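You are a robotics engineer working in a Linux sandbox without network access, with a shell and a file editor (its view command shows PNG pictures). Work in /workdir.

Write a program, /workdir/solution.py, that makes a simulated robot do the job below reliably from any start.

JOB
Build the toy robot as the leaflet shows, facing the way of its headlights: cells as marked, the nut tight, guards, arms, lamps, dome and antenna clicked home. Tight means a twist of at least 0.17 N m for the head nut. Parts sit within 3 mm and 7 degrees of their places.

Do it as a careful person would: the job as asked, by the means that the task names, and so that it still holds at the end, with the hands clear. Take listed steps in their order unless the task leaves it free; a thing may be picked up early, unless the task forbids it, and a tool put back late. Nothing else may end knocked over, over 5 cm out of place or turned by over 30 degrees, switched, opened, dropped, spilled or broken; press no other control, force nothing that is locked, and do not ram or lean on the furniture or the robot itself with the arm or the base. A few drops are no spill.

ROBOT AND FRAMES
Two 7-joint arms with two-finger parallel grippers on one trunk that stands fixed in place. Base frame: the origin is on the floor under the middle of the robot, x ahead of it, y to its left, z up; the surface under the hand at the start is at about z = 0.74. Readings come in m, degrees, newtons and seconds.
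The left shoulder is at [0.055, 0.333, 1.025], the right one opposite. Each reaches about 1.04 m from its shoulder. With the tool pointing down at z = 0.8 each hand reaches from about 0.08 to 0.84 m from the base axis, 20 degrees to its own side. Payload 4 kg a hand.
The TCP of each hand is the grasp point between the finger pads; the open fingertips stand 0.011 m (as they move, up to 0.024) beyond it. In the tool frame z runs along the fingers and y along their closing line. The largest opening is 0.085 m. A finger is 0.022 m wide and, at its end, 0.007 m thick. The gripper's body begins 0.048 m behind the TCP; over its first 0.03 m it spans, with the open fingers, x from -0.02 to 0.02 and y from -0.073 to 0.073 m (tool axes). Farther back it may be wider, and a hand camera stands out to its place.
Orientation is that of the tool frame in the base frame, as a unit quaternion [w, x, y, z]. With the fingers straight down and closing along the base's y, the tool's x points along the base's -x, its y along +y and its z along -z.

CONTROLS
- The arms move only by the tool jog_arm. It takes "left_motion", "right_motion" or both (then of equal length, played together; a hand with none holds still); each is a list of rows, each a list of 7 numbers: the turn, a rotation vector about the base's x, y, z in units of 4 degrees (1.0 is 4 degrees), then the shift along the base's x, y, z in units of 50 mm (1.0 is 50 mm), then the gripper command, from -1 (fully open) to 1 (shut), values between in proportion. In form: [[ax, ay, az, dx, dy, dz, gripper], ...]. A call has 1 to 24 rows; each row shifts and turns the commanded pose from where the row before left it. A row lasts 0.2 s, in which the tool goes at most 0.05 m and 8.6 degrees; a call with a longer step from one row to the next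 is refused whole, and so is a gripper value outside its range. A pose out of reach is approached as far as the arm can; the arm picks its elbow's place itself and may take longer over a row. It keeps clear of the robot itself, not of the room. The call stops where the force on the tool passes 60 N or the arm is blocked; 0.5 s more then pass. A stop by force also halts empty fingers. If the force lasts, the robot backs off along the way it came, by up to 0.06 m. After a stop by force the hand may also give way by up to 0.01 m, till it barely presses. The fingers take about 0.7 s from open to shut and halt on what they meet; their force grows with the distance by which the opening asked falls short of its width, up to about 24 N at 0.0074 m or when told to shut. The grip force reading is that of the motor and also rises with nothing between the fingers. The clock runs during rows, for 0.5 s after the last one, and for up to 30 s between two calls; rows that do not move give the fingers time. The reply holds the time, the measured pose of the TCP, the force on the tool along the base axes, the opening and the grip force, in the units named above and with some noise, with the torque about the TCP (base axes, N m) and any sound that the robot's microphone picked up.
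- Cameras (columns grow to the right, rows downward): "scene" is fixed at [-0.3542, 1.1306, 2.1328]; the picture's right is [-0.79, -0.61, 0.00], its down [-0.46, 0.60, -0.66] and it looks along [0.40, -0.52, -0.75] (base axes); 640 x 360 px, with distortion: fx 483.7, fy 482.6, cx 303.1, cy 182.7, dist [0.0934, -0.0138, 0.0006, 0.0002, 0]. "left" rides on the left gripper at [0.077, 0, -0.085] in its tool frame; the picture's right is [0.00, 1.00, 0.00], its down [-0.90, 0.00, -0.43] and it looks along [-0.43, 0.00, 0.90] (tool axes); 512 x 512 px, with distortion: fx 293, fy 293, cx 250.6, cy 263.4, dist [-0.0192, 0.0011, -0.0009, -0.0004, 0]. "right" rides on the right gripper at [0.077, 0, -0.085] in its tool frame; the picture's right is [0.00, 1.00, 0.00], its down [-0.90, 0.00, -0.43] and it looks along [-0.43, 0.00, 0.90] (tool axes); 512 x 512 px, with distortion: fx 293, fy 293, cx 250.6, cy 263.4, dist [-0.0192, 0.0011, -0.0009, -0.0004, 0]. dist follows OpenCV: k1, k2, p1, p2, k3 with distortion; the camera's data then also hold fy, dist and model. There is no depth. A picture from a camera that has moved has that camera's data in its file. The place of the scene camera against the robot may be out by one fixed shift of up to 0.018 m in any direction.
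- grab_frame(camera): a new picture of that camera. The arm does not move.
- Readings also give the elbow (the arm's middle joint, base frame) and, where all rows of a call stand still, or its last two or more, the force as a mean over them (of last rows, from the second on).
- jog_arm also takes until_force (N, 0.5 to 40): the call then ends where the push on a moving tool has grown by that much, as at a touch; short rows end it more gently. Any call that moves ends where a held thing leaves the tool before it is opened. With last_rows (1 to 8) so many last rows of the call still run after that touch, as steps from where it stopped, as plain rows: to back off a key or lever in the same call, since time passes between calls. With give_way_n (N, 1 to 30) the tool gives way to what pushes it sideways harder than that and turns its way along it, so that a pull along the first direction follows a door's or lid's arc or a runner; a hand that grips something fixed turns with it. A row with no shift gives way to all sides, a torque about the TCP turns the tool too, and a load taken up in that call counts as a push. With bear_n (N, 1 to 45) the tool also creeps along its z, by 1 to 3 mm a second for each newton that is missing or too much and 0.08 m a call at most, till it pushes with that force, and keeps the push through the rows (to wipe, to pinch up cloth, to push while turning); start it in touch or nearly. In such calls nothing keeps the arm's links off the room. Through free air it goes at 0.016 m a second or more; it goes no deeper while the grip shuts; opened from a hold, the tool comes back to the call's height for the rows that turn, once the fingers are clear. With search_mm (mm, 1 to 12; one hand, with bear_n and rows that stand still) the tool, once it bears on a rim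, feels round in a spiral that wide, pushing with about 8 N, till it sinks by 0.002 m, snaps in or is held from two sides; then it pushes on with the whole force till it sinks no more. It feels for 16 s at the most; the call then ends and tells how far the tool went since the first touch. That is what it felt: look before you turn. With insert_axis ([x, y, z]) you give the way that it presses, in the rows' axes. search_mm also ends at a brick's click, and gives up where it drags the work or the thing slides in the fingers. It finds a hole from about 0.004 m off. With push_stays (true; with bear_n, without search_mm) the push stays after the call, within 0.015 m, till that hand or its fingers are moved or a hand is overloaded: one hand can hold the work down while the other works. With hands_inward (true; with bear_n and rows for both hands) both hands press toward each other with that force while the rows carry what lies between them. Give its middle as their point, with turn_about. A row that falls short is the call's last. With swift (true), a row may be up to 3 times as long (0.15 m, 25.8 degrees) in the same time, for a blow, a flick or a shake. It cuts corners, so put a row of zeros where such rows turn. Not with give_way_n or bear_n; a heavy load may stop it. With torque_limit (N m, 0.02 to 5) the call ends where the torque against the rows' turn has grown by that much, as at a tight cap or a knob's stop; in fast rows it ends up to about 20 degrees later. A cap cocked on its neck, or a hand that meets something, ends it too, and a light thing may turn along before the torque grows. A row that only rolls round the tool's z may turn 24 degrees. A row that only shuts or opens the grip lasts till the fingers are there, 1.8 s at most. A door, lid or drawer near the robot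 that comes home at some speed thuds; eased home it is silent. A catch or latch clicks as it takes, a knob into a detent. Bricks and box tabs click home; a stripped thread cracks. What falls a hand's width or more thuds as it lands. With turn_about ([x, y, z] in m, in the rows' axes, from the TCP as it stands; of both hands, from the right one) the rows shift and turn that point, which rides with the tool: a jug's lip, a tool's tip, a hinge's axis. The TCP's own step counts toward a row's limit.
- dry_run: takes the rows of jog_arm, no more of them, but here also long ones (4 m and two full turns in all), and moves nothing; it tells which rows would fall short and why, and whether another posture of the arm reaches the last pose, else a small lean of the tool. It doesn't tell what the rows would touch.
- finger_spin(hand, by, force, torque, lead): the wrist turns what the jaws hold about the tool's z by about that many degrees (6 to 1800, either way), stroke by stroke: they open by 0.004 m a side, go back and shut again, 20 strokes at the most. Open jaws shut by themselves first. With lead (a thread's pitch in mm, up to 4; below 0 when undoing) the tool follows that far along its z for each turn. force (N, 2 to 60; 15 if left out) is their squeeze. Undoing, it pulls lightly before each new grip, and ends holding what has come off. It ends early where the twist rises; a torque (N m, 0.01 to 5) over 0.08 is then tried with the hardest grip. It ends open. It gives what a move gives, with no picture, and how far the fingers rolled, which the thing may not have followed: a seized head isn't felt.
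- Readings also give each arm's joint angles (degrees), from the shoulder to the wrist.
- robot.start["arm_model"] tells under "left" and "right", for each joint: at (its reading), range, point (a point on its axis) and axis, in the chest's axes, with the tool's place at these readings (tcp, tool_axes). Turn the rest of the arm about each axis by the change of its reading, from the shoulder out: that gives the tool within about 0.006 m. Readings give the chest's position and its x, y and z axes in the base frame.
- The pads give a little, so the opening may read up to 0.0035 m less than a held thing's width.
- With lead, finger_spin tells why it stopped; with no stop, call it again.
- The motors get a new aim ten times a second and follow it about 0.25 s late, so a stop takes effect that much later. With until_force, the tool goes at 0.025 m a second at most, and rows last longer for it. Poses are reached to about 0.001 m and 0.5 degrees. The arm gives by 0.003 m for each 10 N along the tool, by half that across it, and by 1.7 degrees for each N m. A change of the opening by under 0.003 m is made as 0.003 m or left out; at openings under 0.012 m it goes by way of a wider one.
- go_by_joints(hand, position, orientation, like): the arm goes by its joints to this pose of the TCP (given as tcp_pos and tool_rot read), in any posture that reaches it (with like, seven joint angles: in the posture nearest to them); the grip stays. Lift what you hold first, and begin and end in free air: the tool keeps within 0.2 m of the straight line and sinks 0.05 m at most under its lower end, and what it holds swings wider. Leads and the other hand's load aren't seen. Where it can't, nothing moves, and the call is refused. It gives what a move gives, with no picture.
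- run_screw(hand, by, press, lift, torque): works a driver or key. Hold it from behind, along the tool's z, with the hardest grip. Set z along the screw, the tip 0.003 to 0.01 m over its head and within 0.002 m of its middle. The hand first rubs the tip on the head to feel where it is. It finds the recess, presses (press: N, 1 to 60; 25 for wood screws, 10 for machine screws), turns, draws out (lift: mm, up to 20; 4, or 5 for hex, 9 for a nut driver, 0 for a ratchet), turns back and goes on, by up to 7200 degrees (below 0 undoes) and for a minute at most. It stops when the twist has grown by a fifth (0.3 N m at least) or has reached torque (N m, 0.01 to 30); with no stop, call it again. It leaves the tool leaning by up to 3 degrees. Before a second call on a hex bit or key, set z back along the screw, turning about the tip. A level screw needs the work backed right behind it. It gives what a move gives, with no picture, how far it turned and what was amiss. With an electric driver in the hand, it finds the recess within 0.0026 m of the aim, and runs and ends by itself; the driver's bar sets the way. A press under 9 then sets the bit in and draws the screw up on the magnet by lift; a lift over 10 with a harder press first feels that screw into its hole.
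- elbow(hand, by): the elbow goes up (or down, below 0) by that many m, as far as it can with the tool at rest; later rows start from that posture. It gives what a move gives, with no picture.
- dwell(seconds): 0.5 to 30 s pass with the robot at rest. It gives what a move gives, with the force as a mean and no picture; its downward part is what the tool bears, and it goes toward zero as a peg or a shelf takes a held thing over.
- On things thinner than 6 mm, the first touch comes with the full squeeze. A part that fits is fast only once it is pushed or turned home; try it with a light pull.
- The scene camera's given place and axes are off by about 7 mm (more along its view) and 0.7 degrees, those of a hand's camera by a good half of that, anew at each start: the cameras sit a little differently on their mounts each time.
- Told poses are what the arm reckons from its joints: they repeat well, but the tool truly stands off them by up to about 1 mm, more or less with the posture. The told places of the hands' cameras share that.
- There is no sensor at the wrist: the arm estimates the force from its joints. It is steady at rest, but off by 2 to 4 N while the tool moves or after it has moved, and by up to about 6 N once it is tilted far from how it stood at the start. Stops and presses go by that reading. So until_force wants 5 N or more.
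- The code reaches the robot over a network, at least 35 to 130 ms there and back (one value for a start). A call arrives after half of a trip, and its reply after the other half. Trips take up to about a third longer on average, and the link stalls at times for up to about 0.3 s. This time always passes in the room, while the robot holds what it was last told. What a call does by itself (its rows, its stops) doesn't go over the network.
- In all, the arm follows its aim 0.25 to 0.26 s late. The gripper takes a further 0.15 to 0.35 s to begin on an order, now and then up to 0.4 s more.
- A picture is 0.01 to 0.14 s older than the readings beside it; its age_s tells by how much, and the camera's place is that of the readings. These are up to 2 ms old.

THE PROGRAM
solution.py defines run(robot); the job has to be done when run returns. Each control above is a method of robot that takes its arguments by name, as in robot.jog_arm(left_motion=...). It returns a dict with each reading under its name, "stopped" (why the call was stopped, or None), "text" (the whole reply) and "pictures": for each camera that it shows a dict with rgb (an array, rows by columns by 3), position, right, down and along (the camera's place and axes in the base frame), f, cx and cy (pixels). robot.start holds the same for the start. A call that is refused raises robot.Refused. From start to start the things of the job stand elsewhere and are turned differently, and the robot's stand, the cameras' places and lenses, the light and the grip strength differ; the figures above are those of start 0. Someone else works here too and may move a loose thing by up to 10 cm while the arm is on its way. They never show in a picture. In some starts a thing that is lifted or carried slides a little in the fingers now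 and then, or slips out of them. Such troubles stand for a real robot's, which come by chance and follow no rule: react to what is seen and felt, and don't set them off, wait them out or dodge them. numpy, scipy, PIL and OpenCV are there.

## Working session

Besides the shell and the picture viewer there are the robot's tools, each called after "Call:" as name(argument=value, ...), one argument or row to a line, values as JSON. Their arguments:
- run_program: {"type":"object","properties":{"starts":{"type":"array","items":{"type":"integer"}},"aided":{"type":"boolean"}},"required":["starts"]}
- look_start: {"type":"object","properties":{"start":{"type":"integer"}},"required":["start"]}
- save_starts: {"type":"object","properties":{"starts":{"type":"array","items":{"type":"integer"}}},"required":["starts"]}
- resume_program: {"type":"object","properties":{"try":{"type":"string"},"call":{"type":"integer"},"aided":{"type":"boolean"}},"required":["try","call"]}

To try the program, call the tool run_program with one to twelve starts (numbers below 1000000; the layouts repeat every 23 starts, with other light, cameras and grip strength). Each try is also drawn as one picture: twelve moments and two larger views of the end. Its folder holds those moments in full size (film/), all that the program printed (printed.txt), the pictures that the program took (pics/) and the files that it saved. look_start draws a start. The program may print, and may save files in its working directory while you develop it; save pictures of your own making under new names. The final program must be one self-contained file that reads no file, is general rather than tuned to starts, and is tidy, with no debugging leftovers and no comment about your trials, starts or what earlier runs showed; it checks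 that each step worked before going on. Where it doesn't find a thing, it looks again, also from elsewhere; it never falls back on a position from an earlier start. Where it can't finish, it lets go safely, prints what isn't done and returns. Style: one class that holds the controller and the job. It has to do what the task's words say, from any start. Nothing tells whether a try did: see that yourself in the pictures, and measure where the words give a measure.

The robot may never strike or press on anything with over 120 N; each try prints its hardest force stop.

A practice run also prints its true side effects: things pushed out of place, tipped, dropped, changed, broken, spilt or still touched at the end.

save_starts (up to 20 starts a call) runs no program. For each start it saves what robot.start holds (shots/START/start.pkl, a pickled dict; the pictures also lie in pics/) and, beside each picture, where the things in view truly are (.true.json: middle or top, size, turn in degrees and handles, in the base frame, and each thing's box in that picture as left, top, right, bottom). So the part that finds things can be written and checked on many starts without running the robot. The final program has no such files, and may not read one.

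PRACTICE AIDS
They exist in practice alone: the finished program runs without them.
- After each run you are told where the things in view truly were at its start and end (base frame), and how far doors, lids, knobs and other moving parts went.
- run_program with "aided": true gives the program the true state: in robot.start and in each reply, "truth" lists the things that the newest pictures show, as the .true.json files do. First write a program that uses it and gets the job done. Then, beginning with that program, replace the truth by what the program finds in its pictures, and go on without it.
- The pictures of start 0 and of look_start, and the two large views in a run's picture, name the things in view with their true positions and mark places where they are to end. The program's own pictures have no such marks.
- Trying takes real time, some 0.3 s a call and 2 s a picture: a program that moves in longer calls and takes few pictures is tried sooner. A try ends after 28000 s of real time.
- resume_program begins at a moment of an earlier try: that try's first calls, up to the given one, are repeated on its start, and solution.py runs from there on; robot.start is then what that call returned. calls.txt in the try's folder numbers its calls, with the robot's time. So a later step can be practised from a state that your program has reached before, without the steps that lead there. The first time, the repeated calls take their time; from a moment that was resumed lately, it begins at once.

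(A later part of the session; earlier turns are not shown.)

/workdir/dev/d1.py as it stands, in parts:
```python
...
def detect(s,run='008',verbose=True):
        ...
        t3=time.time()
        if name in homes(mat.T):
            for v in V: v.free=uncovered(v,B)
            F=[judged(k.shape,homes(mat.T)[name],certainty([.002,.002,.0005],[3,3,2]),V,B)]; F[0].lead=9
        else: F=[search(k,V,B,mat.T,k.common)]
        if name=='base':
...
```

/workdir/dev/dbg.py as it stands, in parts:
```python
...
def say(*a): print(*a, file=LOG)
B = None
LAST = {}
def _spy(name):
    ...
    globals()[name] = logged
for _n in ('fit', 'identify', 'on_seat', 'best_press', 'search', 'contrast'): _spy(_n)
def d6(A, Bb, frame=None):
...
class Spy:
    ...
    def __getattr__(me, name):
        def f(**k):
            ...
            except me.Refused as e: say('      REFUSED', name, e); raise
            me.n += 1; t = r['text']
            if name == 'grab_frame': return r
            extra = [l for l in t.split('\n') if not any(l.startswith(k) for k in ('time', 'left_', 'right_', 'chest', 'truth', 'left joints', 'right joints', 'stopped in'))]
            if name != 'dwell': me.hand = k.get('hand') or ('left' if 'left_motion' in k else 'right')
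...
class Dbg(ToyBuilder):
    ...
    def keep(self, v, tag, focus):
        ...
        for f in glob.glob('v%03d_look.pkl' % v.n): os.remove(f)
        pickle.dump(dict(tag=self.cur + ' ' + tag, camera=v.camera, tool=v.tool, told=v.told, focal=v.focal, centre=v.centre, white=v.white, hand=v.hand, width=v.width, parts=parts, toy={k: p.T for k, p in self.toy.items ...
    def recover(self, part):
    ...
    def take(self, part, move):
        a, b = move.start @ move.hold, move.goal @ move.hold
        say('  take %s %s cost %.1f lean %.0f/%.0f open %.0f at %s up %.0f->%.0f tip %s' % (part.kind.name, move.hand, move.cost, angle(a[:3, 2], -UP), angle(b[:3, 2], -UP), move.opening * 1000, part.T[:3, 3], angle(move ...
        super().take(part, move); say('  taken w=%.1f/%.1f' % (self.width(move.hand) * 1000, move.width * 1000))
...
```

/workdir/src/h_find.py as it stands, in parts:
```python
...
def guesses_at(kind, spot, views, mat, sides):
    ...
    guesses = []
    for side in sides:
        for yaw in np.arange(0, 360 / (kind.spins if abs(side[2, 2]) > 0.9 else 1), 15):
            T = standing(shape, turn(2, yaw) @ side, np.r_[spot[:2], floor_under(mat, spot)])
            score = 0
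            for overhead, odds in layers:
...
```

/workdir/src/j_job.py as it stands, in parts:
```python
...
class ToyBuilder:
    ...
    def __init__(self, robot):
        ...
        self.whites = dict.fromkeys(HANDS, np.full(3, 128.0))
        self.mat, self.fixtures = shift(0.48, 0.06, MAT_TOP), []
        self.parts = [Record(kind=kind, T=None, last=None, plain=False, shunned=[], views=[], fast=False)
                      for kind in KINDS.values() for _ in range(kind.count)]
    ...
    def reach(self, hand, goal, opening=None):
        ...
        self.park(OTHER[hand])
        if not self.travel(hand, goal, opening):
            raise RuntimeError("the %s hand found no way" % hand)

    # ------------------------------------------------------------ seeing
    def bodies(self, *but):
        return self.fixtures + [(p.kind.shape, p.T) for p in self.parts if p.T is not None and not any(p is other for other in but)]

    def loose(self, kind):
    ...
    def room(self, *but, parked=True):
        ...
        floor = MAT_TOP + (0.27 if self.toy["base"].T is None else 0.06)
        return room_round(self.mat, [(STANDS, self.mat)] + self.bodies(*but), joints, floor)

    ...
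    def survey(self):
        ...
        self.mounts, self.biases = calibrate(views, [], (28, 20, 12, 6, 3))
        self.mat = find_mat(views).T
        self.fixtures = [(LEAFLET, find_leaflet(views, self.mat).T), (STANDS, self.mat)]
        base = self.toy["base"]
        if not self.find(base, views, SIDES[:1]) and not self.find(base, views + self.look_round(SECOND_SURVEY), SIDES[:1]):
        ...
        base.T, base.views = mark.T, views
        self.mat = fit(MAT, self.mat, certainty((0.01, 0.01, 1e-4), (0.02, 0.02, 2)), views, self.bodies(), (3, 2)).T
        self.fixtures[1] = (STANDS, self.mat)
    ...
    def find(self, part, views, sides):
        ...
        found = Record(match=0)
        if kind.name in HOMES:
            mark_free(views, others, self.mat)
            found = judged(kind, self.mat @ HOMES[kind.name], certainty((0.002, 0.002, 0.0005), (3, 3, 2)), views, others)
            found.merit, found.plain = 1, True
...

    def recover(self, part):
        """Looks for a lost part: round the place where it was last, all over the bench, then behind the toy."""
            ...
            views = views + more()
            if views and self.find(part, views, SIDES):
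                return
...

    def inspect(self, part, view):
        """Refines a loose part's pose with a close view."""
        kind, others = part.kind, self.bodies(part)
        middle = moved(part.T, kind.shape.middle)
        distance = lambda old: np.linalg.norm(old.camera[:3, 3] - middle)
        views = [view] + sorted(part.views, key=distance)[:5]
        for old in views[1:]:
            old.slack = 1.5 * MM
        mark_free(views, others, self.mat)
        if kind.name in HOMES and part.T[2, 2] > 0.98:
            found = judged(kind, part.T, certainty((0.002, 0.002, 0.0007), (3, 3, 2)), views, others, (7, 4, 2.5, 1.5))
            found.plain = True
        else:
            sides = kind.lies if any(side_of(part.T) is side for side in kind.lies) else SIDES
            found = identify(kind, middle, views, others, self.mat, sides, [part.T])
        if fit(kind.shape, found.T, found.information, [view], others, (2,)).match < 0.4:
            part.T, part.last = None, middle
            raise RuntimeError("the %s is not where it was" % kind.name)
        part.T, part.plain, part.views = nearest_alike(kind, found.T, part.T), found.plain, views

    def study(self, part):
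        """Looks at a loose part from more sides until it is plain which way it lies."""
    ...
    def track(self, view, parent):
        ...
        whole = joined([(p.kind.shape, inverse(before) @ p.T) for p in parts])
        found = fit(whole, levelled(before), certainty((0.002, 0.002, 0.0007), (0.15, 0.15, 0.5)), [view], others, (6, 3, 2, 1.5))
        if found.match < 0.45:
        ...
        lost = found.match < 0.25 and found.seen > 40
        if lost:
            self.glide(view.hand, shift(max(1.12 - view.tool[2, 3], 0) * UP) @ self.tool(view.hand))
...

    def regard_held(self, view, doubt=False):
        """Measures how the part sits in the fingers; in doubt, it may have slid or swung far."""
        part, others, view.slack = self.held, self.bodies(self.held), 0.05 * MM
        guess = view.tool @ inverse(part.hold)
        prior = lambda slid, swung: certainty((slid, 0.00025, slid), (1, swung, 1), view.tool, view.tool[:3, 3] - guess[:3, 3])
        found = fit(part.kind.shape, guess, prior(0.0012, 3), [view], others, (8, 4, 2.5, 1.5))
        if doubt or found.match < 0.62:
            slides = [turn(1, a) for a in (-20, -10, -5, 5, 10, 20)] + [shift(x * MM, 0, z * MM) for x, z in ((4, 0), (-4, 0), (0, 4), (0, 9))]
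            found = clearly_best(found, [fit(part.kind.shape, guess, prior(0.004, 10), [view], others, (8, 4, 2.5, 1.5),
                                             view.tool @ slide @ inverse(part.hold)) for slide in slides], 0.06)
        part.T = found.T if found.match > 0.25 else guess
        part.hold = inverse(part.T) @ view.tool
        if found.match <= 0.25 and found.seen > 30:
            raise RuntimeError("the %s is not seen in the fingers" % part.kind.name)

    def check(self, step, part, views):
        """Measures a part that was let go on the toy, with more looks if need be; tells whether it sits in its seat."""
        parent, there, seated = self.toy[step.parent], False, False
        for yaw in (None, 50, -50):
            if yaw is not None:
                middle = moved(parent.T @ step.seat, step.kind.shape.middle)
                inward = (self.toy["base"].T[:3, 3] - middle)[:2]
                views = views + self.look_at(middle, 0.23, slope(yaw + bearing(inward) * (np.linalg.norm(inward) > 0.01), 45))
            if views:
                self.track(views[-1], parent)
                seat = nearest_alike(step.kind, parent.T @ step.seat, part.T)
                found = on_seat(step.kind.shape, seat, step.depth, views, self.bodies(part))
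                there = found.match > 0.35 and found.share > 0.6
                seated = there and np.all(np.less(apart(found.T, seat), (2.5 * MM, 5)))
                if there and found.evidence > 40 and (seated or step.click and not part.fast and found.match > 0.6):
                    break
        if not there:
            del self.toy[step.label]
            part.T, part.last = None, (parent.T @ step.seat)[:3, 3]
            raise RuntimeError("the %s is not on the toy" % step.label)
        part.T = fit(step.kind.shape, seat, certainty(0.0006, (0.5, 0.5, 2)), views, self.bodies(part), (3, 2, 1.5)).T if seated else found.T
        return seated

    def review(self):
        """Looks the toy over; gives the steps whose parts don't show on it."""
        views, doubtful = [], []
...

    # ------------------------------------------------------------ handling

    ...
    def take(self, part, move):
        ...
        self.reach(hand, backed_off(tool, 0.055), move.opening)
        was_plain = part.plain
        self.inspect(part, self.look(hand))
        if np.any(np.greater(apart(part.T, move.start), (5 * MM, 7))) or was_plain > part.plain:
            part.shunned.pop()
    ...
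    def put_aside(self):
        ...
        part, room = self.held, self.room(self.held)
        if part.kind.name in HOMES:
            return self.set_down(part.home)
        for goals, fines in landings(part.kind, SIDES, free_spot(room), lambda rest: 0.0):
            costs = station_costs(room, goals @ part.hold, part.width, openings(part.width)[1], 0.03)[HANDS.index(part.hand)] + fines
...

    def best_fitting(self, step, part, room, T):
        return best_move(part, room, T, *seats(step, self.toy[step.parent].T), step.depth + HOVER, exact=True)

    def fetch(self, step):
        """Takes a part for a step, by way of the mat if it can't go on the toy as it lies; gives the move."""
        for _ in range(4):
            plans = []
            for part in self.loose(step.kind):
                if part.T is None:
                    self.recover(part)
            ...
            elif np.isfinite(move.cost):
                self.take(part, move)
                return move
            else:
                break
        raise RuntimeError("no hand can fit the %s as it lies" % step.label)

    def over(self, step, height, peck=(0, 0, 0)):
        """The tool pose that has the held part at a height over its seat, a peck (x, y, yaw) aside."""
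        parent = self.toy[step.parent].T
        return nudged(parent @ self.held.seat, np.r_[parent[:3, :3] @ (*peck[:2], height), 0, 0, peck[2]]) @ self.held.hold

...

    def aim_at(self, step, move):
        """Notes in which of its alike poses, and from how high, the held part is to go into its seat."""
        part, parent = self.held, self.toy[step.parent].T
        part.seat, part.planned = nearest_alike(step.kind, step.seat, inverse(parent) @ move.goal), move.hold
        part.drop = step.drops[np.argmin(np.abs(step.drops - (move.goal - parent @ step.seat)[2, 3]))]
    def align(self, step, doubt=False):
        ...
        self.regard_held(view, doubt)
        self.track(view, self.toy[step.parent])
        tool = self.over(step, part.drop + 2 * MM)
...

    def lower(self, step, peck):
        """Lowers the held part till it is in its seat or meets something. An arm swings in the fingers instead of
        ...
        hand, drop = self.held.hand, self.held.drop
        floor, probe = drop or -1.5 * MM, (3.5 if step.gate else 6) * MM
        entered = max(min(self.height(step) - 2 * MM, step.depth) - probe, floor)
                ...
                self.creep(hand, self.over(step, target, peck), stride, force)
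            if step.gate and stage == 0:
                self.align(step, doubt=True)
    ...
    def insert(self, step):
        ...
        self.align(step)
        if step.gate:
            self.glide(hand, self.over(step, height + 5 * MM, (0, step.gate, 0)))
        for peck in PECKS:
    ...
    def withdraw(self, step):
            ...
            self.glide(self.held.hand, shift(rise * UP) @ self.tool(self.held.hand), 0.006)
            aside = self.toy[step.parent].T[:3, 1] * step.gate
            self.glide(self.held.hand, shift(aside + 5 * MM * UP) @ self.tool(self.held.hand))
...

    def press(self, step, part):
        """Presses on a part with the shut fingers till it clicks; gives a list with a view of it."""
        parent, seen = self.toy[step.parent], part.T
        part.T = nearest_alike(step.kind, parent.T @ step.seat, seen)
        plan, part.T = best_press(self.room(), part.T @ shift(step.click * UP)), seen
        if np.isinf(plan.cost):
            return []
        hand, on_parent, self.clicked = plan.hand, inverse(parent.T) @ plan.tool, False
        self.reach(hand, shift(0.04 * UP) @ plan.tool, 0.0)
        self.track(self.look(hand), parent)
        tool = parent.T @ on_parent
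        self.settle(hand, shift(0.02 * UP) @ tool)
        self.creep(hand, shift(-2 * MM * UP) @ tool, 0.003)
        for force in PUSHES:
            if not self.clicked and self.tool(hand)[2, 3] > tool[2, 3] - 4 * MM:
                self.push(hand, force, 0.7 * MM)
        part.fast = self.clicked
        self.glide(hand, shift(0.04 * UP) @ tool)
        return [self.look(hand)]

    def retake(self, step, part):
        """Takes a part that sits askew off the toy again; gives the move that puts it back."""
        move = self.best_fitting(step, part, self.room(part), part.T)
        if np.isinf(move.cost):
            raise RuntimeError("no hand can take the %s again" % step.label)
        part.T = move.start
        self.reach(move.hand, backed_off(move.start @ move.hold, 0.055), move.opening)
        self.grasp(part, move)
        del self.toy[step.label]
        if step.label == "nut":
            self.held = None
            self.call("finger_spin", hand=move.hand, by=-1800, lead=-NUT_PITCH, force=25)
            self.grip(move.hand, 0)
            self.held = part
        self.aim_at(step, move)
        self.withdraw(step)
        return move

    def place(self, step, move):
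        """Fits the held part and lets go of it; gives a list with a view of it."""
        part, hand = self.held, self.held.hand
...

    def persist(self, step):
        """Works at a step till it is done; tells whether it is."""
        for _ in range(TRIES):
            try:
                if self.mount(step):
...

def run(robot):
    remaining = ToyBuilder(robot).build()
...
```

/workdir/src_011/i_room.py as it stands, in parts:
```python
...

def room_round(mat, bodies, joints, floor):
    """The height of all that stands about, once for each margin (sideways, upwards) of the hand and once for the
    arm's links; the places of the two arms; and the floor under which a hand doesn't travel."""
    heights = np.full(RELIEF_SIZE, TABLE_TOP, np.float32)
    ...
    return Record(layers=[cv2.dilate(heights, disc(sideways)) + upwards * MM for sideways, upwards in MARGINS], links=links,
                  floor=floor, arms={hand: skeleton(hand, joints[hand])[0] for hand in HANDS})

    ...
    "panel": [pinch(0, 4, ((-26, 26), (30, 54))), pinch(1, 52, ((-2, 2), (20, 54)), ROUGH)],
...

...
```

View /workdir/view/a.png

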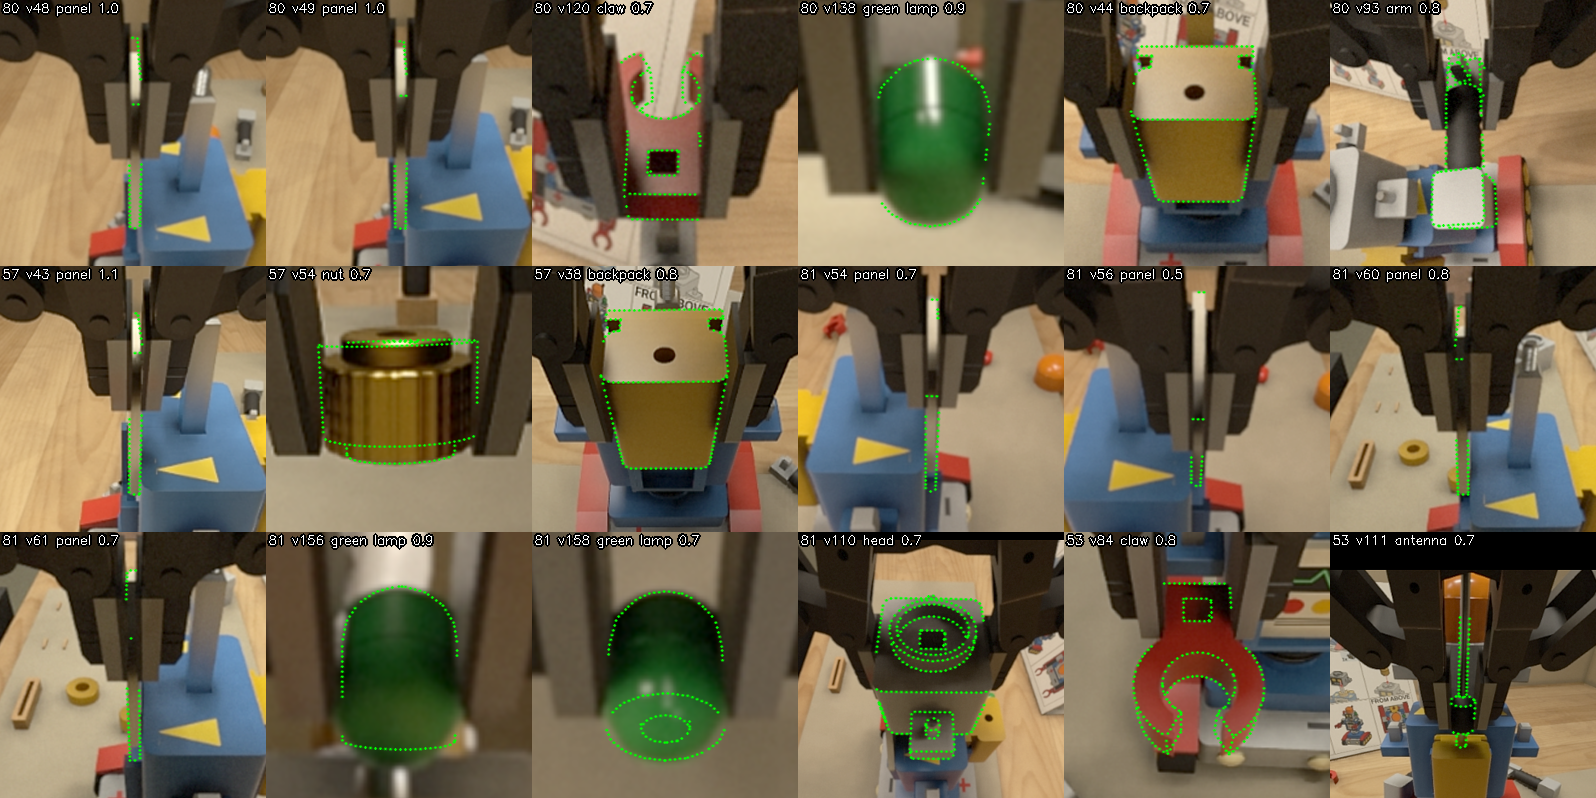

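```bash
cd /workdir/dev; cat > e3.py <<'E'
from ed import *
# ---- room
sub(I,'def room_round(mat, bodies, joints, floor):','def room_round(mat, bodies, joints, floor, barred):')
sub(I,'''arm's links; the places of the two arms; and the floor under which a hand doesn't travel."""''','''arm's links; the places of the two arms; the floor under which a hand doesn't travel; and the spots to which
    a hand has found no way."""''')
sub(I,'floor=floor, arms=','floor=floor, barred=barred, arms=')
sub(I,'''for up in (0, rise))
''','''for up in (0, rise))
    for hand, spot in room.barred:
        costs[HANDS.index(hand)] += 2 * (np.linalg.norm(flat[:, :2, 3] - spot, axis=1) < 0.08)
''')
sub(I,'pinch(1, 52, ((-2, 2), (20, 54)), ROUGH)]','pinch(1, 52, ((-2, 2), (20, 54)), 1.4)]')
sub(I,'''    for side in sides:
        count = 1 if''','''    for side in sides:
        if kind.name in HOMES and np.ptp(kind.shape.corners @ side[2, :3]) > 0.02:
            continue
        count = 1 if''')
sub(I,'''    if kind.name in HOMES:
        return Record(cost=np.inf)
    choices''','''    choices''')
cut(I,'def leaflet_step','def seats','''def fitting(label, name, parent, place, depth, proud=2.5, click=0, slide=0, drop=0, gate=(0, 0), tip=0, yaw=0):
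    """A part's seat on its parent, how deep it goes in and how proud of the seat it may stop (mm); at what height to
    press for its click, or if it sticks as it slides; how far it may fall into the seat; from where it must come."""
    return Record(label=label, kind=KINDS[name], parent=parent, seat=shift(np.multiply(place, MM)) @ turn(1, tip) @ turn(2, yaw),
                  depth=depth * MM, proud=proud * MM, click=click > 0, top=(click + slide) * MM,
                  drops=np.unique(np.linspace(0, drop, 4)) * MM, gate=np.r_[gate, 0] * MM, swings=name == "arm")


STEPS = [
    fitting("left guard", "guard", "base", (0, 57, 40), 8, 4, click=13),
    fitting("right guard", "guard", "base", (0, -57, 40), 8, 4, click=13),
    fitting("right cell", "cell", "base", (0, -23, 41), 12, drop=6, tip=90),
    fitting("left cell", "cell", "base", (0, 23, 41), 12, drop=6, tip=-90),
    fitting("cover", "cover", "base", (0, 0, 40), 178),
    fitting("waist ring", "waist ring", "base", (0, 0, 74), 144),
    fitting("torso", "torso", "base", (0, 0, 92), 126, drop=9),
    fitting("backpack", "backpack", "torso", (-42.5, 0, 12), 38, slide=50, gate=(-5, 0)),
    fitting("panel", "panel", "torso", (25.5, 0, 12), 38, slide=54.3, drop=20, gate=(5, 0)),
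    fitting("neck ring", "neck ring", "base", (0, 0, 160), 58),
    fitting("head", "head", "base", (0, 0, 172), 46),
    fitting("nut", "nut", "head", (0, 0, 38), 8, 9),
    fitting("left arm", "arm", "torso", (0, 52, 44), 14, 8, click=22, gate=(0, 10)),
    fitting("right arm", "arm", "torso", (0, -52, 44), 14, 8, click=22, gate=(0, -10)),
    fitting("left claw", "claw", "left arm", (64.7, 0, 10), 13),
    fitting("right claw", "claw", "right arm", (64.7, 0, 10), 13),
    fitting("green lamp", "green lamp", "head", (0, 37, 23.2), 8, 4.5, click=19.3),
    fitting("red lamp", "red lamp", "head", (0, -37, 23.2), 8, 4.5, click=19.3),
    fitting("dome", "dome", "head", (0, 0, 38), 18, 5, click=34),
    fitting("antenna", "antenna", "backpack", (0, 0, 37), 11.5, 5, click=93)]
# The ways back into the stands, for the two parts that can't stand by themselves.
STOWS = [fitting("panel", "panel", "stands", (*PANEL_SLOT, 0), 14, 4, drop=3, yaw=yaw) for yaw in (0, 180)]
STOWS += [fitting("antenna", "antenna", "stands", (*ANTENNA_BLOCK, 0), 10, 4)]


''')
# ---- job
sub(J,'''        self.mat, self.fixtures = shift(0.48, 0.06, MAT_TOP), []
''','''        self.mat, self.barred = shift(0.48, 0.06, MAT_TOP), []
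        self.leaflet, self.stands = (Record(kind=Record(shape=shape), T=T) for shape, T in ((LEAFLET, None), (STANDS, self.mat)))
''')
sub(J,'''        if not self.travel(hand, goal, opening):
            raise''','''        if not self.travel(hand, goal, opening):
            self.barred.append((hand, goal[:2, 3]))
            raise''')
sub(J,'''        return self.fixtures + [(p.kind.shape, p.T) for p in self.parts if p.T is not None and not any(p is other for other in but)]
''','''        things = [self.leaflet, self.stands, *self.parts]
        return [(thing.kind.shape, thing.T) for thing in things if thing.T is not None and not any(thing is other for other in but)]

    def parent(self, step):
        return self.toy.get(step.parent, self.stands)
''')
sub(J,'room_round(self.mat, [(STANDS, self.mat)] + self.bodies(*but), joints, floor)','room_round(self.mat, self.bodies(*but), joints, floor, self.barred)')
sub(J,'''        self.mat = find_mat(views).T
        self.fixtures = [(LEAFLET, find_leaflet(views, self.mat).T), (STANDS, self.mat)]
''','''        self.mat = self.stands.T = find_mat(views).T
        self.leaflet.T = find_leaflet(views, self.mat).T
''')
cut(J,'''        self.mat = fit(MAT, self.mat''','    def recover','''        self.mat = self.stands.T = fit(MAT, self.mat, certainty((0.01, 0.01, 1e-4), (0.02, 0.02, 2)), views, self.bodies(), (3, 2)).T
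        missing = [part for part in self.parts[1:] if not self.find(part, views, part.kind.common)]
        if missing:
            views = views + self.look_round(SECOND_SURVEY)
        for part in missing:
            self.find(part, views, part.kind.sides)
        base.plain = twin_proof(base.kind, base.T, views, self.bodies(base)) > 2
        self.study(base)

    def find(self, part, views, sides):
        """Searches views for a part; tells whether they show it."""
        found = search(part.kind, views, self.bodies(part), self.mat, sides)
        part.T, part.plain, part.views = found.T if found.merit > 0.55 else None, found.lead > 1, views
        return part.T is not None

''')
sub(J,'self.find(part, views, SIDES):','self.find(part, views, part.kind.sides):')
cut(J,'    def inspect','    def study','''    def inspect(self, part, view):
        """Refines a loose part's pose with a close view; earlier views count as long as that one bears them out."""
        kind, others = part.kind, self.bodies(part)
        middle = moved(part.T, kind.shape.middle)
        views = [view] + sorted(part.views, key=lambda old: np.linalg.norm(old.camera[:3, 3] - middle))[:5]
        for old in views[1:]:
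            old.slack = 1.5 * MM
        mark_free(views, others, self.mat)
        found = borne = identify(kind, middle, [view], others, self.mat, kind.sides, [part.T])
        if part.views:
            joint = identify(kind, middle, views, others, self.mat, kind.sides, [part.T, found.T])
            rival = judged(kind.shape, joint.T, joint.information, [view], others, (2, 1.5))
            found, borne, views = (joint, rival, views) if lead_of(found, [rival]) < 1.5 else (found, found, [view])
        if borne.merit < 0.5:
            part.T, part.last = None, middle
            raise RuntimeError("the %s is not where it was" % kind.name)
        part.plain = found.lead > 1 or part.plain and len(views) > 1 and difference(kind, found.T, part.T) < 30
        part.T, part.views = nearest_alike(kind, found.T, part.T), views

''')
cut(J,'        found = fit(whole','        if lost:','''        found = judged(whole, levelled(before), certainty((0.002, 0.002, 0.0007), (0.15, 0.15, 0.5)), [view], others, (6, 3, 2, 1.5))
        if found.merit < 0.7:
            loose = certainty((0.006, 0.006, 0.0007), (0.15, 0.15, 4))
            other = max((judged(whole, levelled(before), loose, [view], others, (10, 6, 3, 2, 1.5), nudged(before, np.r_[xy, 0, 0, 0, yaw]))
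                         for xy in circle(4 * MM, 4) for yaw in (-0.04, 0.04)), key=lambda found: found.score)
            found = other if lead_of(other, [found]) > 2 else found
        lost = found.merit < 0.35 and found.seen > 100
''')
cut(J,'    def regard_held','    # ------------------------------------------------------------ handling','''    def regard_held(self, view, doubt=False):
        """Measures how the part sits in the fingers; in doubt, it may have swung."""
        part, view.slack = self.held, 0.05 * MM
        found = in_fingers(part.kind.shape, part.hold, part.width, view, self.bodies(part), doubt)
        part.T = found.T if found.merit > 0.4 else view.tool @ inverse(part.hold)
        part.hold = inverse(part.T) @ view.tool
        if found.merit <= 0.4 and found.seen > 60:
            raise RuntimeError("the %s is not seen in the fingers" % part.kind.name)

    def measure(self, step, views):
        """Where the views show the part of a step, at or over its seat."""
        part = self.toy[step.label]
        seat = nearest_alike(step.kind, self.parent(step).T @ step.seat, part.T)
        return on_seat(step.kind.shape, seat, step.depth, (2.5 + 2 * part.fast) * MM, views, self.bodies(part))

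    def check(self, step, part, views):
        """Measures a part that was let go on the toy, with more looks if need be; tells whether it sits in its seat."""
        seat, found = self.parent(step).T @ step.seat, Record(merit=0)
        for yaw in (None, 50, -50):
            if yaw is not None:
                middle = moved(seat, step.kind.shape.middle)
                inward = (self.toy["base"].T[:3, 3] - middle)[:2]
                views = views + self.look_at(middle, 0.23, slope(yaw + bearing(inward) * (np.linalg.norm(inward) > 0.01), 45))
            if views:
                self.track(views[-1], self.parent(step))
                found = self.measure(step, views)
                if found.merit > 0.6 and found.evidence > 40 and (found.lead > 1 or step.click and found.home):
                    break
        if found.merit < 0.4:
            del self.toy[step.label]
            part.T, part.last = None, seat[:3, 3]
            raise RuntimeError("the %s is not on the toy" % step.label)
        seat = nearest_alike(step.kind, self.parent(step).T @ step.seat, part.T)
        part.T = fit(step.kind.shape, seat, certainty(0.0006, (0.5, 0.5, 2)), views, self.bodies(part), (3, 2, 1.5)).T if found.home else found.T
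        return found.home and (found.lead > 1 or part.fast or not step.top)

    def review(self):
        """Looks the toy over; gives the steps whose outer parts are seen to be off their seats."""
        views, doubtful = [], []
        for yaw in (70, -70):
            for view in self.look_at(moved(self.toy["base"].T, (0, 0, 0.16)), 0.27, slope(yaw, 50)):
                self.track(view, self.toy["base"])
                views.append(view)
        for step in STEPS:
            if step.click or step.parent != "base":
                found = self.measure(step, views)
                if found.evidence > 40 and (found.merit < 0.4 or found.lead > 1.5 and not found.home):
                    self.toy[step.label].fast &= found.merit < 0.4
                    doubtful.append(step)
        return doubtful

''')
sub(J,'''        was_plain = part.plain
''','')
sub(J,' or was_plain > part.plain:',':')
sub(J,'''        if part.kind.name in HOMES:
            return self.set_down(part.home)
        for goals''','''        if part.kind.name in HOMES and part.home[2, 2] > 0.9:
            return self.set_down(part.home)
        for goals''')
cut(J,'    def best_fitting','    def fetch','''    def best_fitting(self, step, part, room, T):
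        """The best move from T to a step's seat or, for a part that has fallen out of its stand, back into that."""
        moves = []
        for way in [step] + [stow for stow in STOWS if stow.kind is step.kind and T[2, 2] < 0.9]:
            moves.append(best_move(part, room, T, *seats(way, self.parent(way).T), way.depth + HOVER, exact=True))
            moves[-1].step = way
        return min(moves, key=lambda move: move.cost + (move.step is not step))

''')
sub(J,'''                self.take(part, move)
                return move
''','''                self.take(part, move)
                if move.step is step:
                    return move
                self.bring(move)
                self.let_go()
                part.views, part.shunned = [], []
                self.inspect(part, self.look(move.hand))
''')
sub(J,'for _ in range(4):\n            plans','for _ in range(5):\n            plans')
sub(J,'''        parent = self.toy[step.parent].T
        return nudged''','''        parent = self.parent(step).T
        return nudged''')
sub(J,'''    def aim_at(self, step, move):''','''    def aim_at(self, move):''')
sub(J,'''        part, parent = self.held, self.toy[step.parent].T
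        part.seat''','''        part, step, parent = self.held, move.step, self.parent(move.step).T
        part.seat''')
sub(J,'self.track(view, self.toy[step.parent])','self.track(view, self.parent(step))')
sub(J,'(3.5 if step.gate else 6)','(3.5 if step.swings else 6)')
sub(J,'if step.gate and stage == 0','if step.swings and stage == 0')
sub(J,'''        if step.gate:
            self.glide(hand, self.over(step, height + 5 * MM, (0, step.gate, 0)))''','''        if step.gate.any():
            self.glide(hand, self.over(step, height + 5 * MM, step.gate))''')
sub(J,'aside = self.toy[step.parent].T[:3, 1] * step.gate','aside = self.parent(step).T[:3, :3] @ step.gate')
cut(J,'    def press','    def persist','''    def press(self, step, part):
        """Presses on a part with the shut fingers till it clicks, or has slid home; gives a list with a view of it."""
        parent, seen, rise = self.parent(step), part.T, step.depth + 6 * MM
        part.T = nearest_alike(step.kind, parent.T @ step.seat, seen)
        plan, part.T = best_press(self.room(), part.T @ shift(step.top * UP)), seen
        if np.isinf(plan.cost):
            return []
        hand, on_parent, self.clicked = plan.hand, inverse(parent.T) @ plan.tool, False
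        self.reach(hand, shift((rise + 0.02) * UP) @ plan.tool, 0.0)
        self.track(self.look(hand), parent)
        tool = parent.T @ on_parent
        over = lambda: self.tool(hand)[2, 3] - tool[2, 3]
        done = lambda: self.clicked if step.click else over() < 3 * MM
        self.settle(hand, shift(rise * UP) @ tool)
        self.creep(hand, shift(-2 * MM * UP) @ tool, 0.003)
        for force in PUSHES if step.click else (14,):
            if not done() and over() > -4 * MM:
                self.push(hand, force, 0.7 * MM)
        part.fast = done()
        self.glide(hand, shift(0.04 * UP) @ tool)
        return [self.look(hand)]

    def retake(self, step, part):
        """Takes a part that sits askew off the toy again; gives the move that puts it back."""
        move = self.best_fitting(step, part, self.room(part), part.T)
        if np.isinf(move.cost):
            raise RuntimeError("no hand can take the %s again" % step.label)
        part.T = move.start
        self.reach(move.hand, backed_off(move.start @ move.hold, 0.055), move.opening)
        self.grasp(part, move)
        del self.toy[step.label]
        if step.label == "nut":
            self.held = None
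            self.call("finger_spin", hand=move.hand, by=-1800, lead=-NUT_PITCH, force=25)
            self.grip(move.hand, 0)
            self.held = part
        self.aim_at(move)
        self.withdraw(step)
        return move

    def bring(self, move):
        """Takes the held part to its seat and lowers it into that; a part that is lost there is sought there first."""
        part, step = self.held, move.step
        self.aim_at(move)
        part.shunned = [*part.shunned, (move.hand, move.goal @ move.hold)]
        self.reach(move.hand, self.over(step, step.depth + HOVER + np.linalg.norm(step.gate), 2 * step.gate))
        try:
            self.insert(step)
            for k, force in enumerate(PUSHES[:2] if step.click and not step.swings and step.parent in self.toy else ()):
                if not self.clicked:
                    self.push(move.hand, force, 0.7 * MM * k)
        except RuntimeError:
            if self.held:
                self.withdraw(step)
            elif step.parent in self.toy:
                self.toy[step.label], part.T, part.fast = part, self.parent(step).T @ part.seat, self.clicked
            raise

    def place(self, move):
        """Fits the held part and lets go of it; gives a list with a view of it."""
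        part = self.held
        self.bring(move)
        part.fast = self.clicked and move.step.click
        if move.step.label == "nut":
            self.tighten()
        self.toy[move.step.label] = part
        self.let_go()
        return [self.look(move.hand)]

    def mount(self, step):
        """One go at a step, from whatever the last one left; tells whether its part is now seen to be home."""
        if self.held:
            self.put_aside()
        views = [] if step.label in self.toy else self.place(self.fetch(step))
        part = self.toy[step.label]
        seated = self.check(step, part, views)
        for _ in range(2):
            if step.top and not (part.fast if step.click else seated):
                seated = self.check(step, part, self.press(step, part))
        if part.fast if step.click else seated and (part.fast or step.label != "nut"):
            return True
        self.place(self.retake(step, part))
        return False

''')
sub(J,' and not step.swings and step.parent in self.toy else',' and not step.swings else')
sub(J,'''        for _ in range(TRIES):
''','''        self.barred = []
        for _ in range(TRIES):
''')
E
python e3.py; grep -n "fixtures\|toy\[step.parent\]" ../src/j_job.py; cat p3.py; cat p1.py | head -40
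```

```text
# whole fetch chain, offline
from V import *
import sys
PJ={h:postures(h,PARKS[h]) for h in HANDS}
def desc(m):
    a,b=m.start@m.hold,m.goal@m.hold
    return '%.1f%s %d/%d w%.0f'%(m.cost,m.hand[0],angle(a[:3,2],-UP),angle(b[:3,2],-UP),m.width*1000)
class Fake(ToyBuilder):
    def __init__(s,mat,lf,found):
        ToyBuilder.__init__(s,Record(start={},Refused=KeyError)); s.mat=mat; s.fixtures=[(LEAFLET,lf),(STANDS,mat)]; found=list(found)
        for p in s.parts:
            k=[i for i,f in enumerate(found) if f[0]==p.kind.name][0]; p.T=found.pop(k)[1]; p.plain=True
        s.log=[]
    def take(s,part,move): s.held=part; s.log.append(desc(move)+(' x%.0f'%(moved(move.hold,finger_tip(move.width)*UP)[0]*1000) if part.kind.name=='arm' else ''))
    def set_down(s,goal):
        part=s.held; s.held=None; shape=part.kind.shape
        part.T=standing(shape,aligning(goal[:3,:3]@side_of(goal)[2,:3],UP)@goal,np.r_[moved(goal,shape.middle)[:2],MAT_TOP]); s.log.append('>%d'%angle(goal[:3,2],UP))
def chain(name,mat,lf,found,only=None):
    B=Fake(mat,lf,found); res=[]; t0=time.time()
    for st in STEPS:
        B.log=[]; t=time.time()
        if only and not any(o in st.label for o in only): part=B.loose(st.kind)[0]; m=Record(cost=0)
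        else:
            try: m=B.fetch(st); part=B.held
            except RuntimeError: m=Record(cost=99); part=B.loose(st.kind)[0]; B.log.append('FAILS')
        B.held=None; B.toy[st.label]=part; part.T=B.toy[st.parent].T@st.seat
        if len(B.log)>1 or m.cost>5 or st.gate and B.log: res.append('%s: %s'%(st.label,' '.join(B.log))+(' %.0fs'%(time.time()-t) if time.time()-t>8 else ''))
    print(name,'%.0fs'%(time.time()-t0),B.toy['base'].T[:2,3].round(2),round(heading(B.toy['base'].T)),' | '.join(res),flush=True)
if __name__=='__main__':
    only=[a for a in sys.argv[1:] if not a.isdigit()]
    for s in [int(a) for a in sys.argv[1:] if a.isdigit()]:
        mat,lf,out,cams=pickle.load(open(f'det{s}.pkl','rb')); chain(s,mat.T,lf.T,[(f.name,f.T) for f in out],only)
from V import *
def desc(m):
    a,b=m.start@m.hold,m.goal@m.hold
    return '%.1f%s %d/%d w%d'%(m.cost,m.hand[0],angle(a[:3,2],-UP),angle(b[:3,2],-UP)*-np.sign(b[2,0]+1e-9),m.width*1000)
PJ={h:postures(h,PARKS[h]) for h in HANDS}
def routes(room,part,m,st,J):
    out=''
    get=backed_off(m.start@m.hold,.055); put=shift(m.goal[:3,1]*2*st.gate+UP*(st.depth+HOVER+abs(st.gate)))@m.goal@m.hold
    L=[hand_points(.085),hand_points(.085,m.opening),hand_points(m.opening)]
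    H=np.r_[hand_points(m.width),moved(inverse(m.hold),part.kind.shape.cloud[::7])]
    t=time.time(); n=[]
    for a,b,l,r in ((PARKS[m.hand],get,L,room[0]),(shift(0,0,.025)@m.start@m.hold,put,[H]*3,room[1]),(backed_off(m.goal@m.hold,.025),PARKS[m.hand],L[::-1],room[2])):
        legs=route(r,m.hand,postures(m.hand,a)[0],a,b,l); n.append(legs and '%d.%d'%(len(legs)-2,sum(map(len,legs))))
    return n,time.time()-t
def plan_all(s,verbose=True):
    mat,lf,out,cams=pickle.load(open(f'det{s}.pkl','rb')); mat=mat.T
    loose=[f for f in out if f.name!='base']; toy={'base':('base',out[0].T)}; res=[]; t00=time.time()
    for st in STEPS:
        t=time.time(); f=[f for f in loose if f.name==st.kind.name][0]; loose=[g for g in loose if g is not f]
        B=[(LEAFLET,lf.T),(STANDS,mat)]+[(SHAPES[g.name],g.T) for g in loose]+[(SHAPES[n],T) for n,T in toy.values()]
        R=lambda extra:room_round(mat,B+extra,PJ,MAT_TOP+.06)
        room=R([]); goals,fines=seats(st,toy[st.parent][1]); part=Record(kind=st.kind,T=f.T,shunned=[])
        direct=lambda T:best_move(part,room,T,goals,fines,st.depth+HOVER,True)
        m=direct(f.T); r=st.label+' '
        toy[st.label]=(f.name,toy[st.parent][1]@st.seat)
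        if st.gate:
            p=best_press(R([(st.kind.shape,toy[st.label][1])]),toy[st.label][1]@shift(st.click*UP))
            if verbose or p.cost>2.5: res.append('press %.1f%s %d'%(p.cost,p.hand[0],angle(p.tool[:3,2],-UP))+str(moved(inverse(toy[st.label][1])@p.tool,finger_tip(0)*UP).round(4)*1000))
        if m.cost<6.5:
            n,tr=routes([R([(st.kind.shape,f.T)]),room,R([(st.kind.shape,toy[st.label][1])])],part,m,st,PJ)
            if verbose or m.cost>4.5 or st.gate or None in n or tr>3: res.append(r+desc(m)+(' x%.0f'%(m.hold[0,3]*1000) if st.gate else '')+(' %s %.1fs'%(n,tr) if verbose or None in n or tr>3 else ''))
            continue
        v=best_stopover(part,room,free_spot(R([(st.kind.shape,f.T)])),m.cost,lambda T:direct(T).cost)
        res.append(r.upper()+'(%d) direct %.1f via %s %.0fs'%(angle(f.T[:3,2],UP),m.cost,desc(v)+' up%d'%angle(v.goal[:3,2],UP) if np.isfinite(v.cost) else 'NONE',time.time()-t))
    print(s,'%.0fs'%(time.time()-t00),out[0].T[:2,3].round(2),round(heading(out[0].T)),', '.join(res),flush=True)
if __name__=='__main__':
    for s in map(int,sys.argv[1:]): plan_all(s,s==0)
```

```bash
cd /workdir/dev; cat > e4.py <<'E'
from ed import *
sub(J,'''                    self.toy[step.label].fast &= found.merit < 0.4
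''','')
sub(DBG,"for _n in ('fit', 'identify', 'on_seat', 'best_press', 'search', 'contrast')","for _n in ('fit', 'identify', 'on_seat', 'best_press', 'search', 'judged', 'in_fingers')")
sub(DBG,"fixtures=[T for _, T in self.fixtures]","fixtures=[self.leaflet.T, self.stands.T]")
sub(DBG,"""            me.n += 1; t = r['text']
""","""            me.n += 1; t = r['text']
            if r.get('time', 0) > CAP: raise TimeoutError('cap')
""")
sub(DBG,"B = None\n","B = None; CAP = 2150\n")
cut(DBG,"    def inspect(self","    def lower(","""    def inspect(self, part, view):
        T = part.T; LAST.pop('identify', 0)
        try: super().inspect(part, view)
        finally:
            i = LAST['identify']
            say('    v%d inspect' % view.n, part.T is not None and d6(part.T, T), 'm=%.2f' % i[0].merit, 'lead', ' '.join('%.1f' % f.lead for f in i), 'plain' if part.plain else 'UNSURE', 'ALONE' if len(i) > 1 and len(part.views) == 1 else ''); self.keep(view, 'inspect', part)
    def regard_held(self, view, doubt=False):
        part = self.held; h = part.hold; c = shift(part.kind.shape.centre); view.hold0 = h
        try: super().regard_held(view, doubt)
        finally:
            f = LAST['in_fingers'][-1]
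            say('    v%d held %s m=%.2f n=%d' % (view.n, d6(inverse(part.hold) @ c, inverse(h) @ c), f.merit, f.seen)); self.keep(view, 'held', part)
    def track(self, view, parent):
        T = self.toy['base'].T; P = inverse(T) @ parent.T; LAST['judged'] = []
        try: super().track(view, parent)
        except RuntimeError: say('    v%d toy LOST' % view.n); raise
        T2 = self.toy['base'].T; F = LAST['judged']
        say('    v%d toy %s m=%.2f' % (view.n, d6(T2, T, T), F[0].merit), ('parent %s m=%.2f' % (d6(inverse(T2) @ parent.T, P), LAST['fit'][-1].match)) if parent is not self.toy['base'] else '')
        if self.held: self.keep(view, 'held', self.held)
""")
sub(DBG,"white=v.white, hand=v.hand,","white=v.white, hand=v.hand, hold0=getattr(v, 'hold0', None),")
cut(DBG,"    def check(self","def run(","""    def measure(self, step, views):
        f = super().measure(step, views); part = self.toy[step.label]; seat = nearest_alike(part.kind, self.parent(step).T @ step.seat, f.T)
        if self.cur != 'review' or f.merit < .7 or not f.home:
            say('  v%d CHECK %s home=%s fast=%s %s m=%.2f lead %.1f ev %.0f' % (views[-1].n, step.label, f.home, part.fast, d6(f.T, seat, self.toy['base'].T), f.merit, f.lead, f.evidence))
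        if self.cur != 'review': T = part.T; part.T = f.T; self.keep(views[-1], 'check', part); part.T = T
        return f
    def review(self):
        self.cur = 'review'; say('== review  #%d t=%.0f' % (self.robot.n, self.state['time'])); r = super().review()
        say('  REVIEW', [s.label for s in r]); return r

""")
sub(DBG,"say('  take %s %s cost","say('  take %s%s %s cost")
sub(DBG,"% (part.kind.name, move.hand, move.cost,","% (part.kind.name, ' TO STAND' * (getattr(move, 'step', STEPS[0]).parent == 'stands'), move.hand, move.cost,")
sub('dev/p3.py',"s.fixtures=[(LEAFLET,lf),(STANDS,mat)]","s.leaflet.T=lf; s.stands.T=mat")
sub('dev/p3.py',"or st.gate and B.log","or st.swings and B.log")
sub('dev/p3.py',"def chain(","""    def bring(s,move): s.held.T=move.goal; s.log.append('>STAND')
    def let_go(s): s.held=None
    def look(s,h): pass
    def inspect(s,p,v): pass
def chain(""")
sub('dev/d1.py','''        if name in homes(mat.T):
            for v in V: v.free=uncovered(v,B)
            F=[judged(k.shape,homes(mat.T)[name],certainty([.002,.002,.0005],[3,3,2]),V,B)]; F[0].lead=9
        else: F=''','''        F=''')
E
python e4.py
cat > h10.py <<'E'
# toy tracking and seat checks on saved views
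from vw import *
out=[];ck=[]
for f in sorted(glob.glob(f'/workdir/runs/{sys.argv[1]}*/v*_*.pkl')):
    run,n,tag=f.split('/')[-2],int(f.split('/')[-1][1:4]),f.split('_')[-1][:-4]
    if tag not in('held','check'): continue
    v=loadv(run,n,tag)
    if not v.toy: continue
    kn={s.label:s.kind.name for s in STEPS}|{'base':'base'}
    base=v.toy['base']; whole=joined([(SHAPES[kn[l]],inverse(base)@T) for l,T in v.toy.items() if T is not None])
    ontoy=lambda U:any(T is not None and np.allclose(T,U) for T in v.toy.values())
    others=v.fix+[(SHAPES[nm],T) for nm,T,q in v.parts if not ontoy(T)]
    r=judged(whole,levelled(base),certainty((0.002,0.002,0.0007),(0.15,0.15,0.5)),[v],others,(6,3,2,1.5))
    w=judged(whole,shift(.025,.02,0)@levelled(base)@turn(2,10),certainty((0.002,0.002,0.0007),(0.15,0.15,0.5)),[v],others,(6,3,2,1.5))
    out.append((r.merit,w.merit))
    if r.merit<.65: print('toy',run,n,v.tag,'merit %.2f m %.2f seen %d'%(r.merit,r.match,r.seen))
    if tag=='check' and v.focus:
        st=[s for s in STEPS if s.label==v.tag[:-6]][0]; seat=nearest_alike(st.kind,v.toy[st.parent]@st.seat,v.focus[0][1]); t=time.time()
        c=on_seat(st.kind.shape,seat,st.depth,.0025,[v],v.fix+v.others); ck.append((st.kind.name,c.merit,c.lead))
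        if not c.home or c.merit<.7 or c.lead<1: print('   check',run,n,st.label,c.home,(offset(c.T,seat)[:3]*1000).round(1),'merit %.2f lead %.1f ev %d t %.1f'%(c.merit,c.lead,c.evidence,time.time()-t))
print(np.percentile(out,(1,10,50,90,99),axis=0).round(2).T, len(ck))
E
(./py h10.py 011 > o1.txt &  ./py h10.py 010 > o2.txt; wait); cat o1.txt o2.txt
```

```text
toy 011_start69 45 backpack held merit -0.08 m 0.00 seen 0
toy 011_start69 56 backpack held merit -0.08 m 0.00 seen 0
toy 011_start69 62 backpack held merit 0.36 m 0.22 seen 812
toy 011_start69 72 backpack held merit -0.08 m 0.00 seen 0
   check 011_start69 85 panel True [-0.  -0.1 -0.3] merit 1.05 lead 0.2 ev 332 t 0.1
   check 011_start80 50 panel False [-0.3  0.1  8.7] merit 0.98 lead 0.3 ev 367 t 0.1
toy 011_start80 100 right arm held merit -0.08 m 0.00 seen 0
toy 011_start80 162 red lamp held merit -0.08 m 0.00 seen 0
toy 011_start80 168 red lamp held merit 0.26 m 0.00 seen 0
toy 011_start81 26 left cell held merit 0.63 m 0.38 seen 1081
   check 011_start81 51 backpack False [1.2 0.4 2.2] merit 1.07 lead 20.0 ev 4437 t 0.1
   check 011_start81 64 panel False [-0.4 -0.1 14.5] merit 0.68 lead 0.8 ev 314 t 0.2
toy 011_start81 83 head held merit 0.27 m 0.00 seen 0
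toy 011_start81 98 head held merit -0.08 m 0.00 seen 0
toy 011_start81 113 head held merit -0.08 m 0.00 seen 0
   check 011_start81 128 left arm False [1.  0.1 2.7] merit 0.95 lead 17.2 ev 3524 t 0.1
   check 011_start81 173 red lamp False [0.5 0.1 3. ] merit 1.03 lead 7.8 ev 681 t 0.1
   check 011_start81 174 red lamp True [-0.  -0.2  1.9] merit 1.07 lead 0.0 ev 313 t 0.0
[[-0.08  0.81  0.93  1.08  1.16]
 [-0.44 -0.25 -0.09  0.14  0.4 ]] 55Traceback (most recent call last):
  File "/workdir/dev/h10.py", line 21, in <module>
    print(np.percentile(out,(1,10,50,90,99),axis=0).round(2).T, len(ck))
          ~~~~~~~~~~~~~^^^^^^^^^^^^^^^^^^^^^^^^^^^^
    return _quantile_unchecked(
        a, q, axis, out, overwrite_input, method, keepdims, weights)
    return _ureduce(a,
                    func=_quantile_ureduce_func,
    ...<5 lines>...
                    overwrite_input=overwrite_input,
                    method=method)
    r = func(a, **kwargs)
    result = _quantile(arr,
                       quantiles=q,
    ...<2 lines>...
                       out=out,
                       weights=wgt)
    slices_having_nans = np.isnan(arr[-1, ...])
                                  ~~~^^^^^^^^^
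IndexError: index -1 is out of bounds for axis 0 with size 0
```

```bash
cd /workdir/dev; cat > e5.py <<'E'
from ed import *
sub(J,'(2.5 + 2 * part.fast) * MM','(3 + 1.5 * part.fast) * MM')
sub(I,'(-42.5, 0, 12), 38','(-42.5, 0, 12.5), 38')
E
python e5.py
cat > p4.py <<'E'
# every part from every rest, offline
from p3 import *
def trial(s,only,seed=0):
    mat,lf,out,cams=pickle.load(open(f'det{s}.pkl','rb')); B=Fake(mat.T,lf.T,[(f.name,f.T) for f in out]); rng=np.random.default_rng(s+seed); done=set()
    for st in STEPS:
        part=B.loose(st.kind)[0]; k=st.kind; T0=part.T; rest=[p for p in B.loose(k) if p is not part]; keep=[p.T for p in rest]
        if k.name not in done and (not only or any(o in st.label for o in only)):
            done.add(k.name); res=[]
            for p in rest: B.parts.remove(p) if False else None
            sides=k.sides+([k.sides[0]@turn(2,180)] if k.name=='panel' else [])
            for side in sides:
                room=B.room(part)
                for _ in range(200):
                    spot=np.r_[T0[:2,3]+rng.normal(0,.04,2),MAT_TOP]; T=standing(k.shape,turn(2,rng.uniform(0,360))@side,spot); P=moved(T,k.shape.cloud)
                    if np.abs(room.layers[2].take(relief_cells(P))-MAT_TOP-.0025).max()<.001: break
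                part.T=T; part.shunned=[]; B.log=[]; t=time.time(); loose=B.loose; B.loose=lambda kind:[part]
                try: B.fetch(st)
                except RuntimeError: B.log.append('FAILS')
                B.loose=loose; B.held=None
                if len(B.log)>1 or 'FAILS' in B.log or k.name in HOMES: res.append('[%d] %s%s'%([side_of(T) is x for x in SIDES].index(True),' '.join(B.log),' %.0fs'%(time.time()-t) if time.time()-t>10 else ''))
            if res: print(s,k.name,' '.join(res),flush=True)
        B.toy[st.label]=part; part.T=B.toy[st.parent].T@st.seat
if __name__=='__main__':
    only=[a for a in sys.argv[1:] if not a.isdigit()]
    for s in [int(a) for a in sys.argv[1:] if a.isdigit()]: trial(s,only)
E
(timeout 550 ./py p4.py 6 2 9 12 panel antenna > o1.txt 2>&1 &  timeout 550 ./py p4.py 14 3 7 20 panel antenna > o2.txt 2>&1; wait); cat o1.txt o2.txt
```

```text
6 panel [4] 12.6r 8/8 w52 >90 11.4l 0/0 w52 >90 11.4l 0/0 w52 >90 11.4l 0/0 w52 >90 11.4l 0/0 w52 >90 FAILS 231s [3] 12.7l 8/8 w52 >90 11.4l 0/0 w52 >90 11.4l 0/0 w52 >90 11.4l 0/0 w52 >90 11.4l 0/0 w52 >90 FAILS 219s
6 antenna [1] 4.5r 10/81 w14
14 panel [4] 10.4r 0/0 w52 >90 6.3r 0/89 w52 50s [3] 10.9r 0/0 w52 >90 7.6l 0/90 w52 52s
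14 antenna [1] 2.5l 1/90 w14
3 panel [4] 11.5l 0/0 w52 >90 11.2l 0/0 w52 >90 11.2l 0/0 w52 >90 11.2l 0/0 w52 >90 11.2l 0/0 w52 >90 FAILS 236s [3] 10.8l 0/0 w52 >90 7.6l 0/89 w52 46s
3 antenna [1] 2.5r 1/89 w14
```

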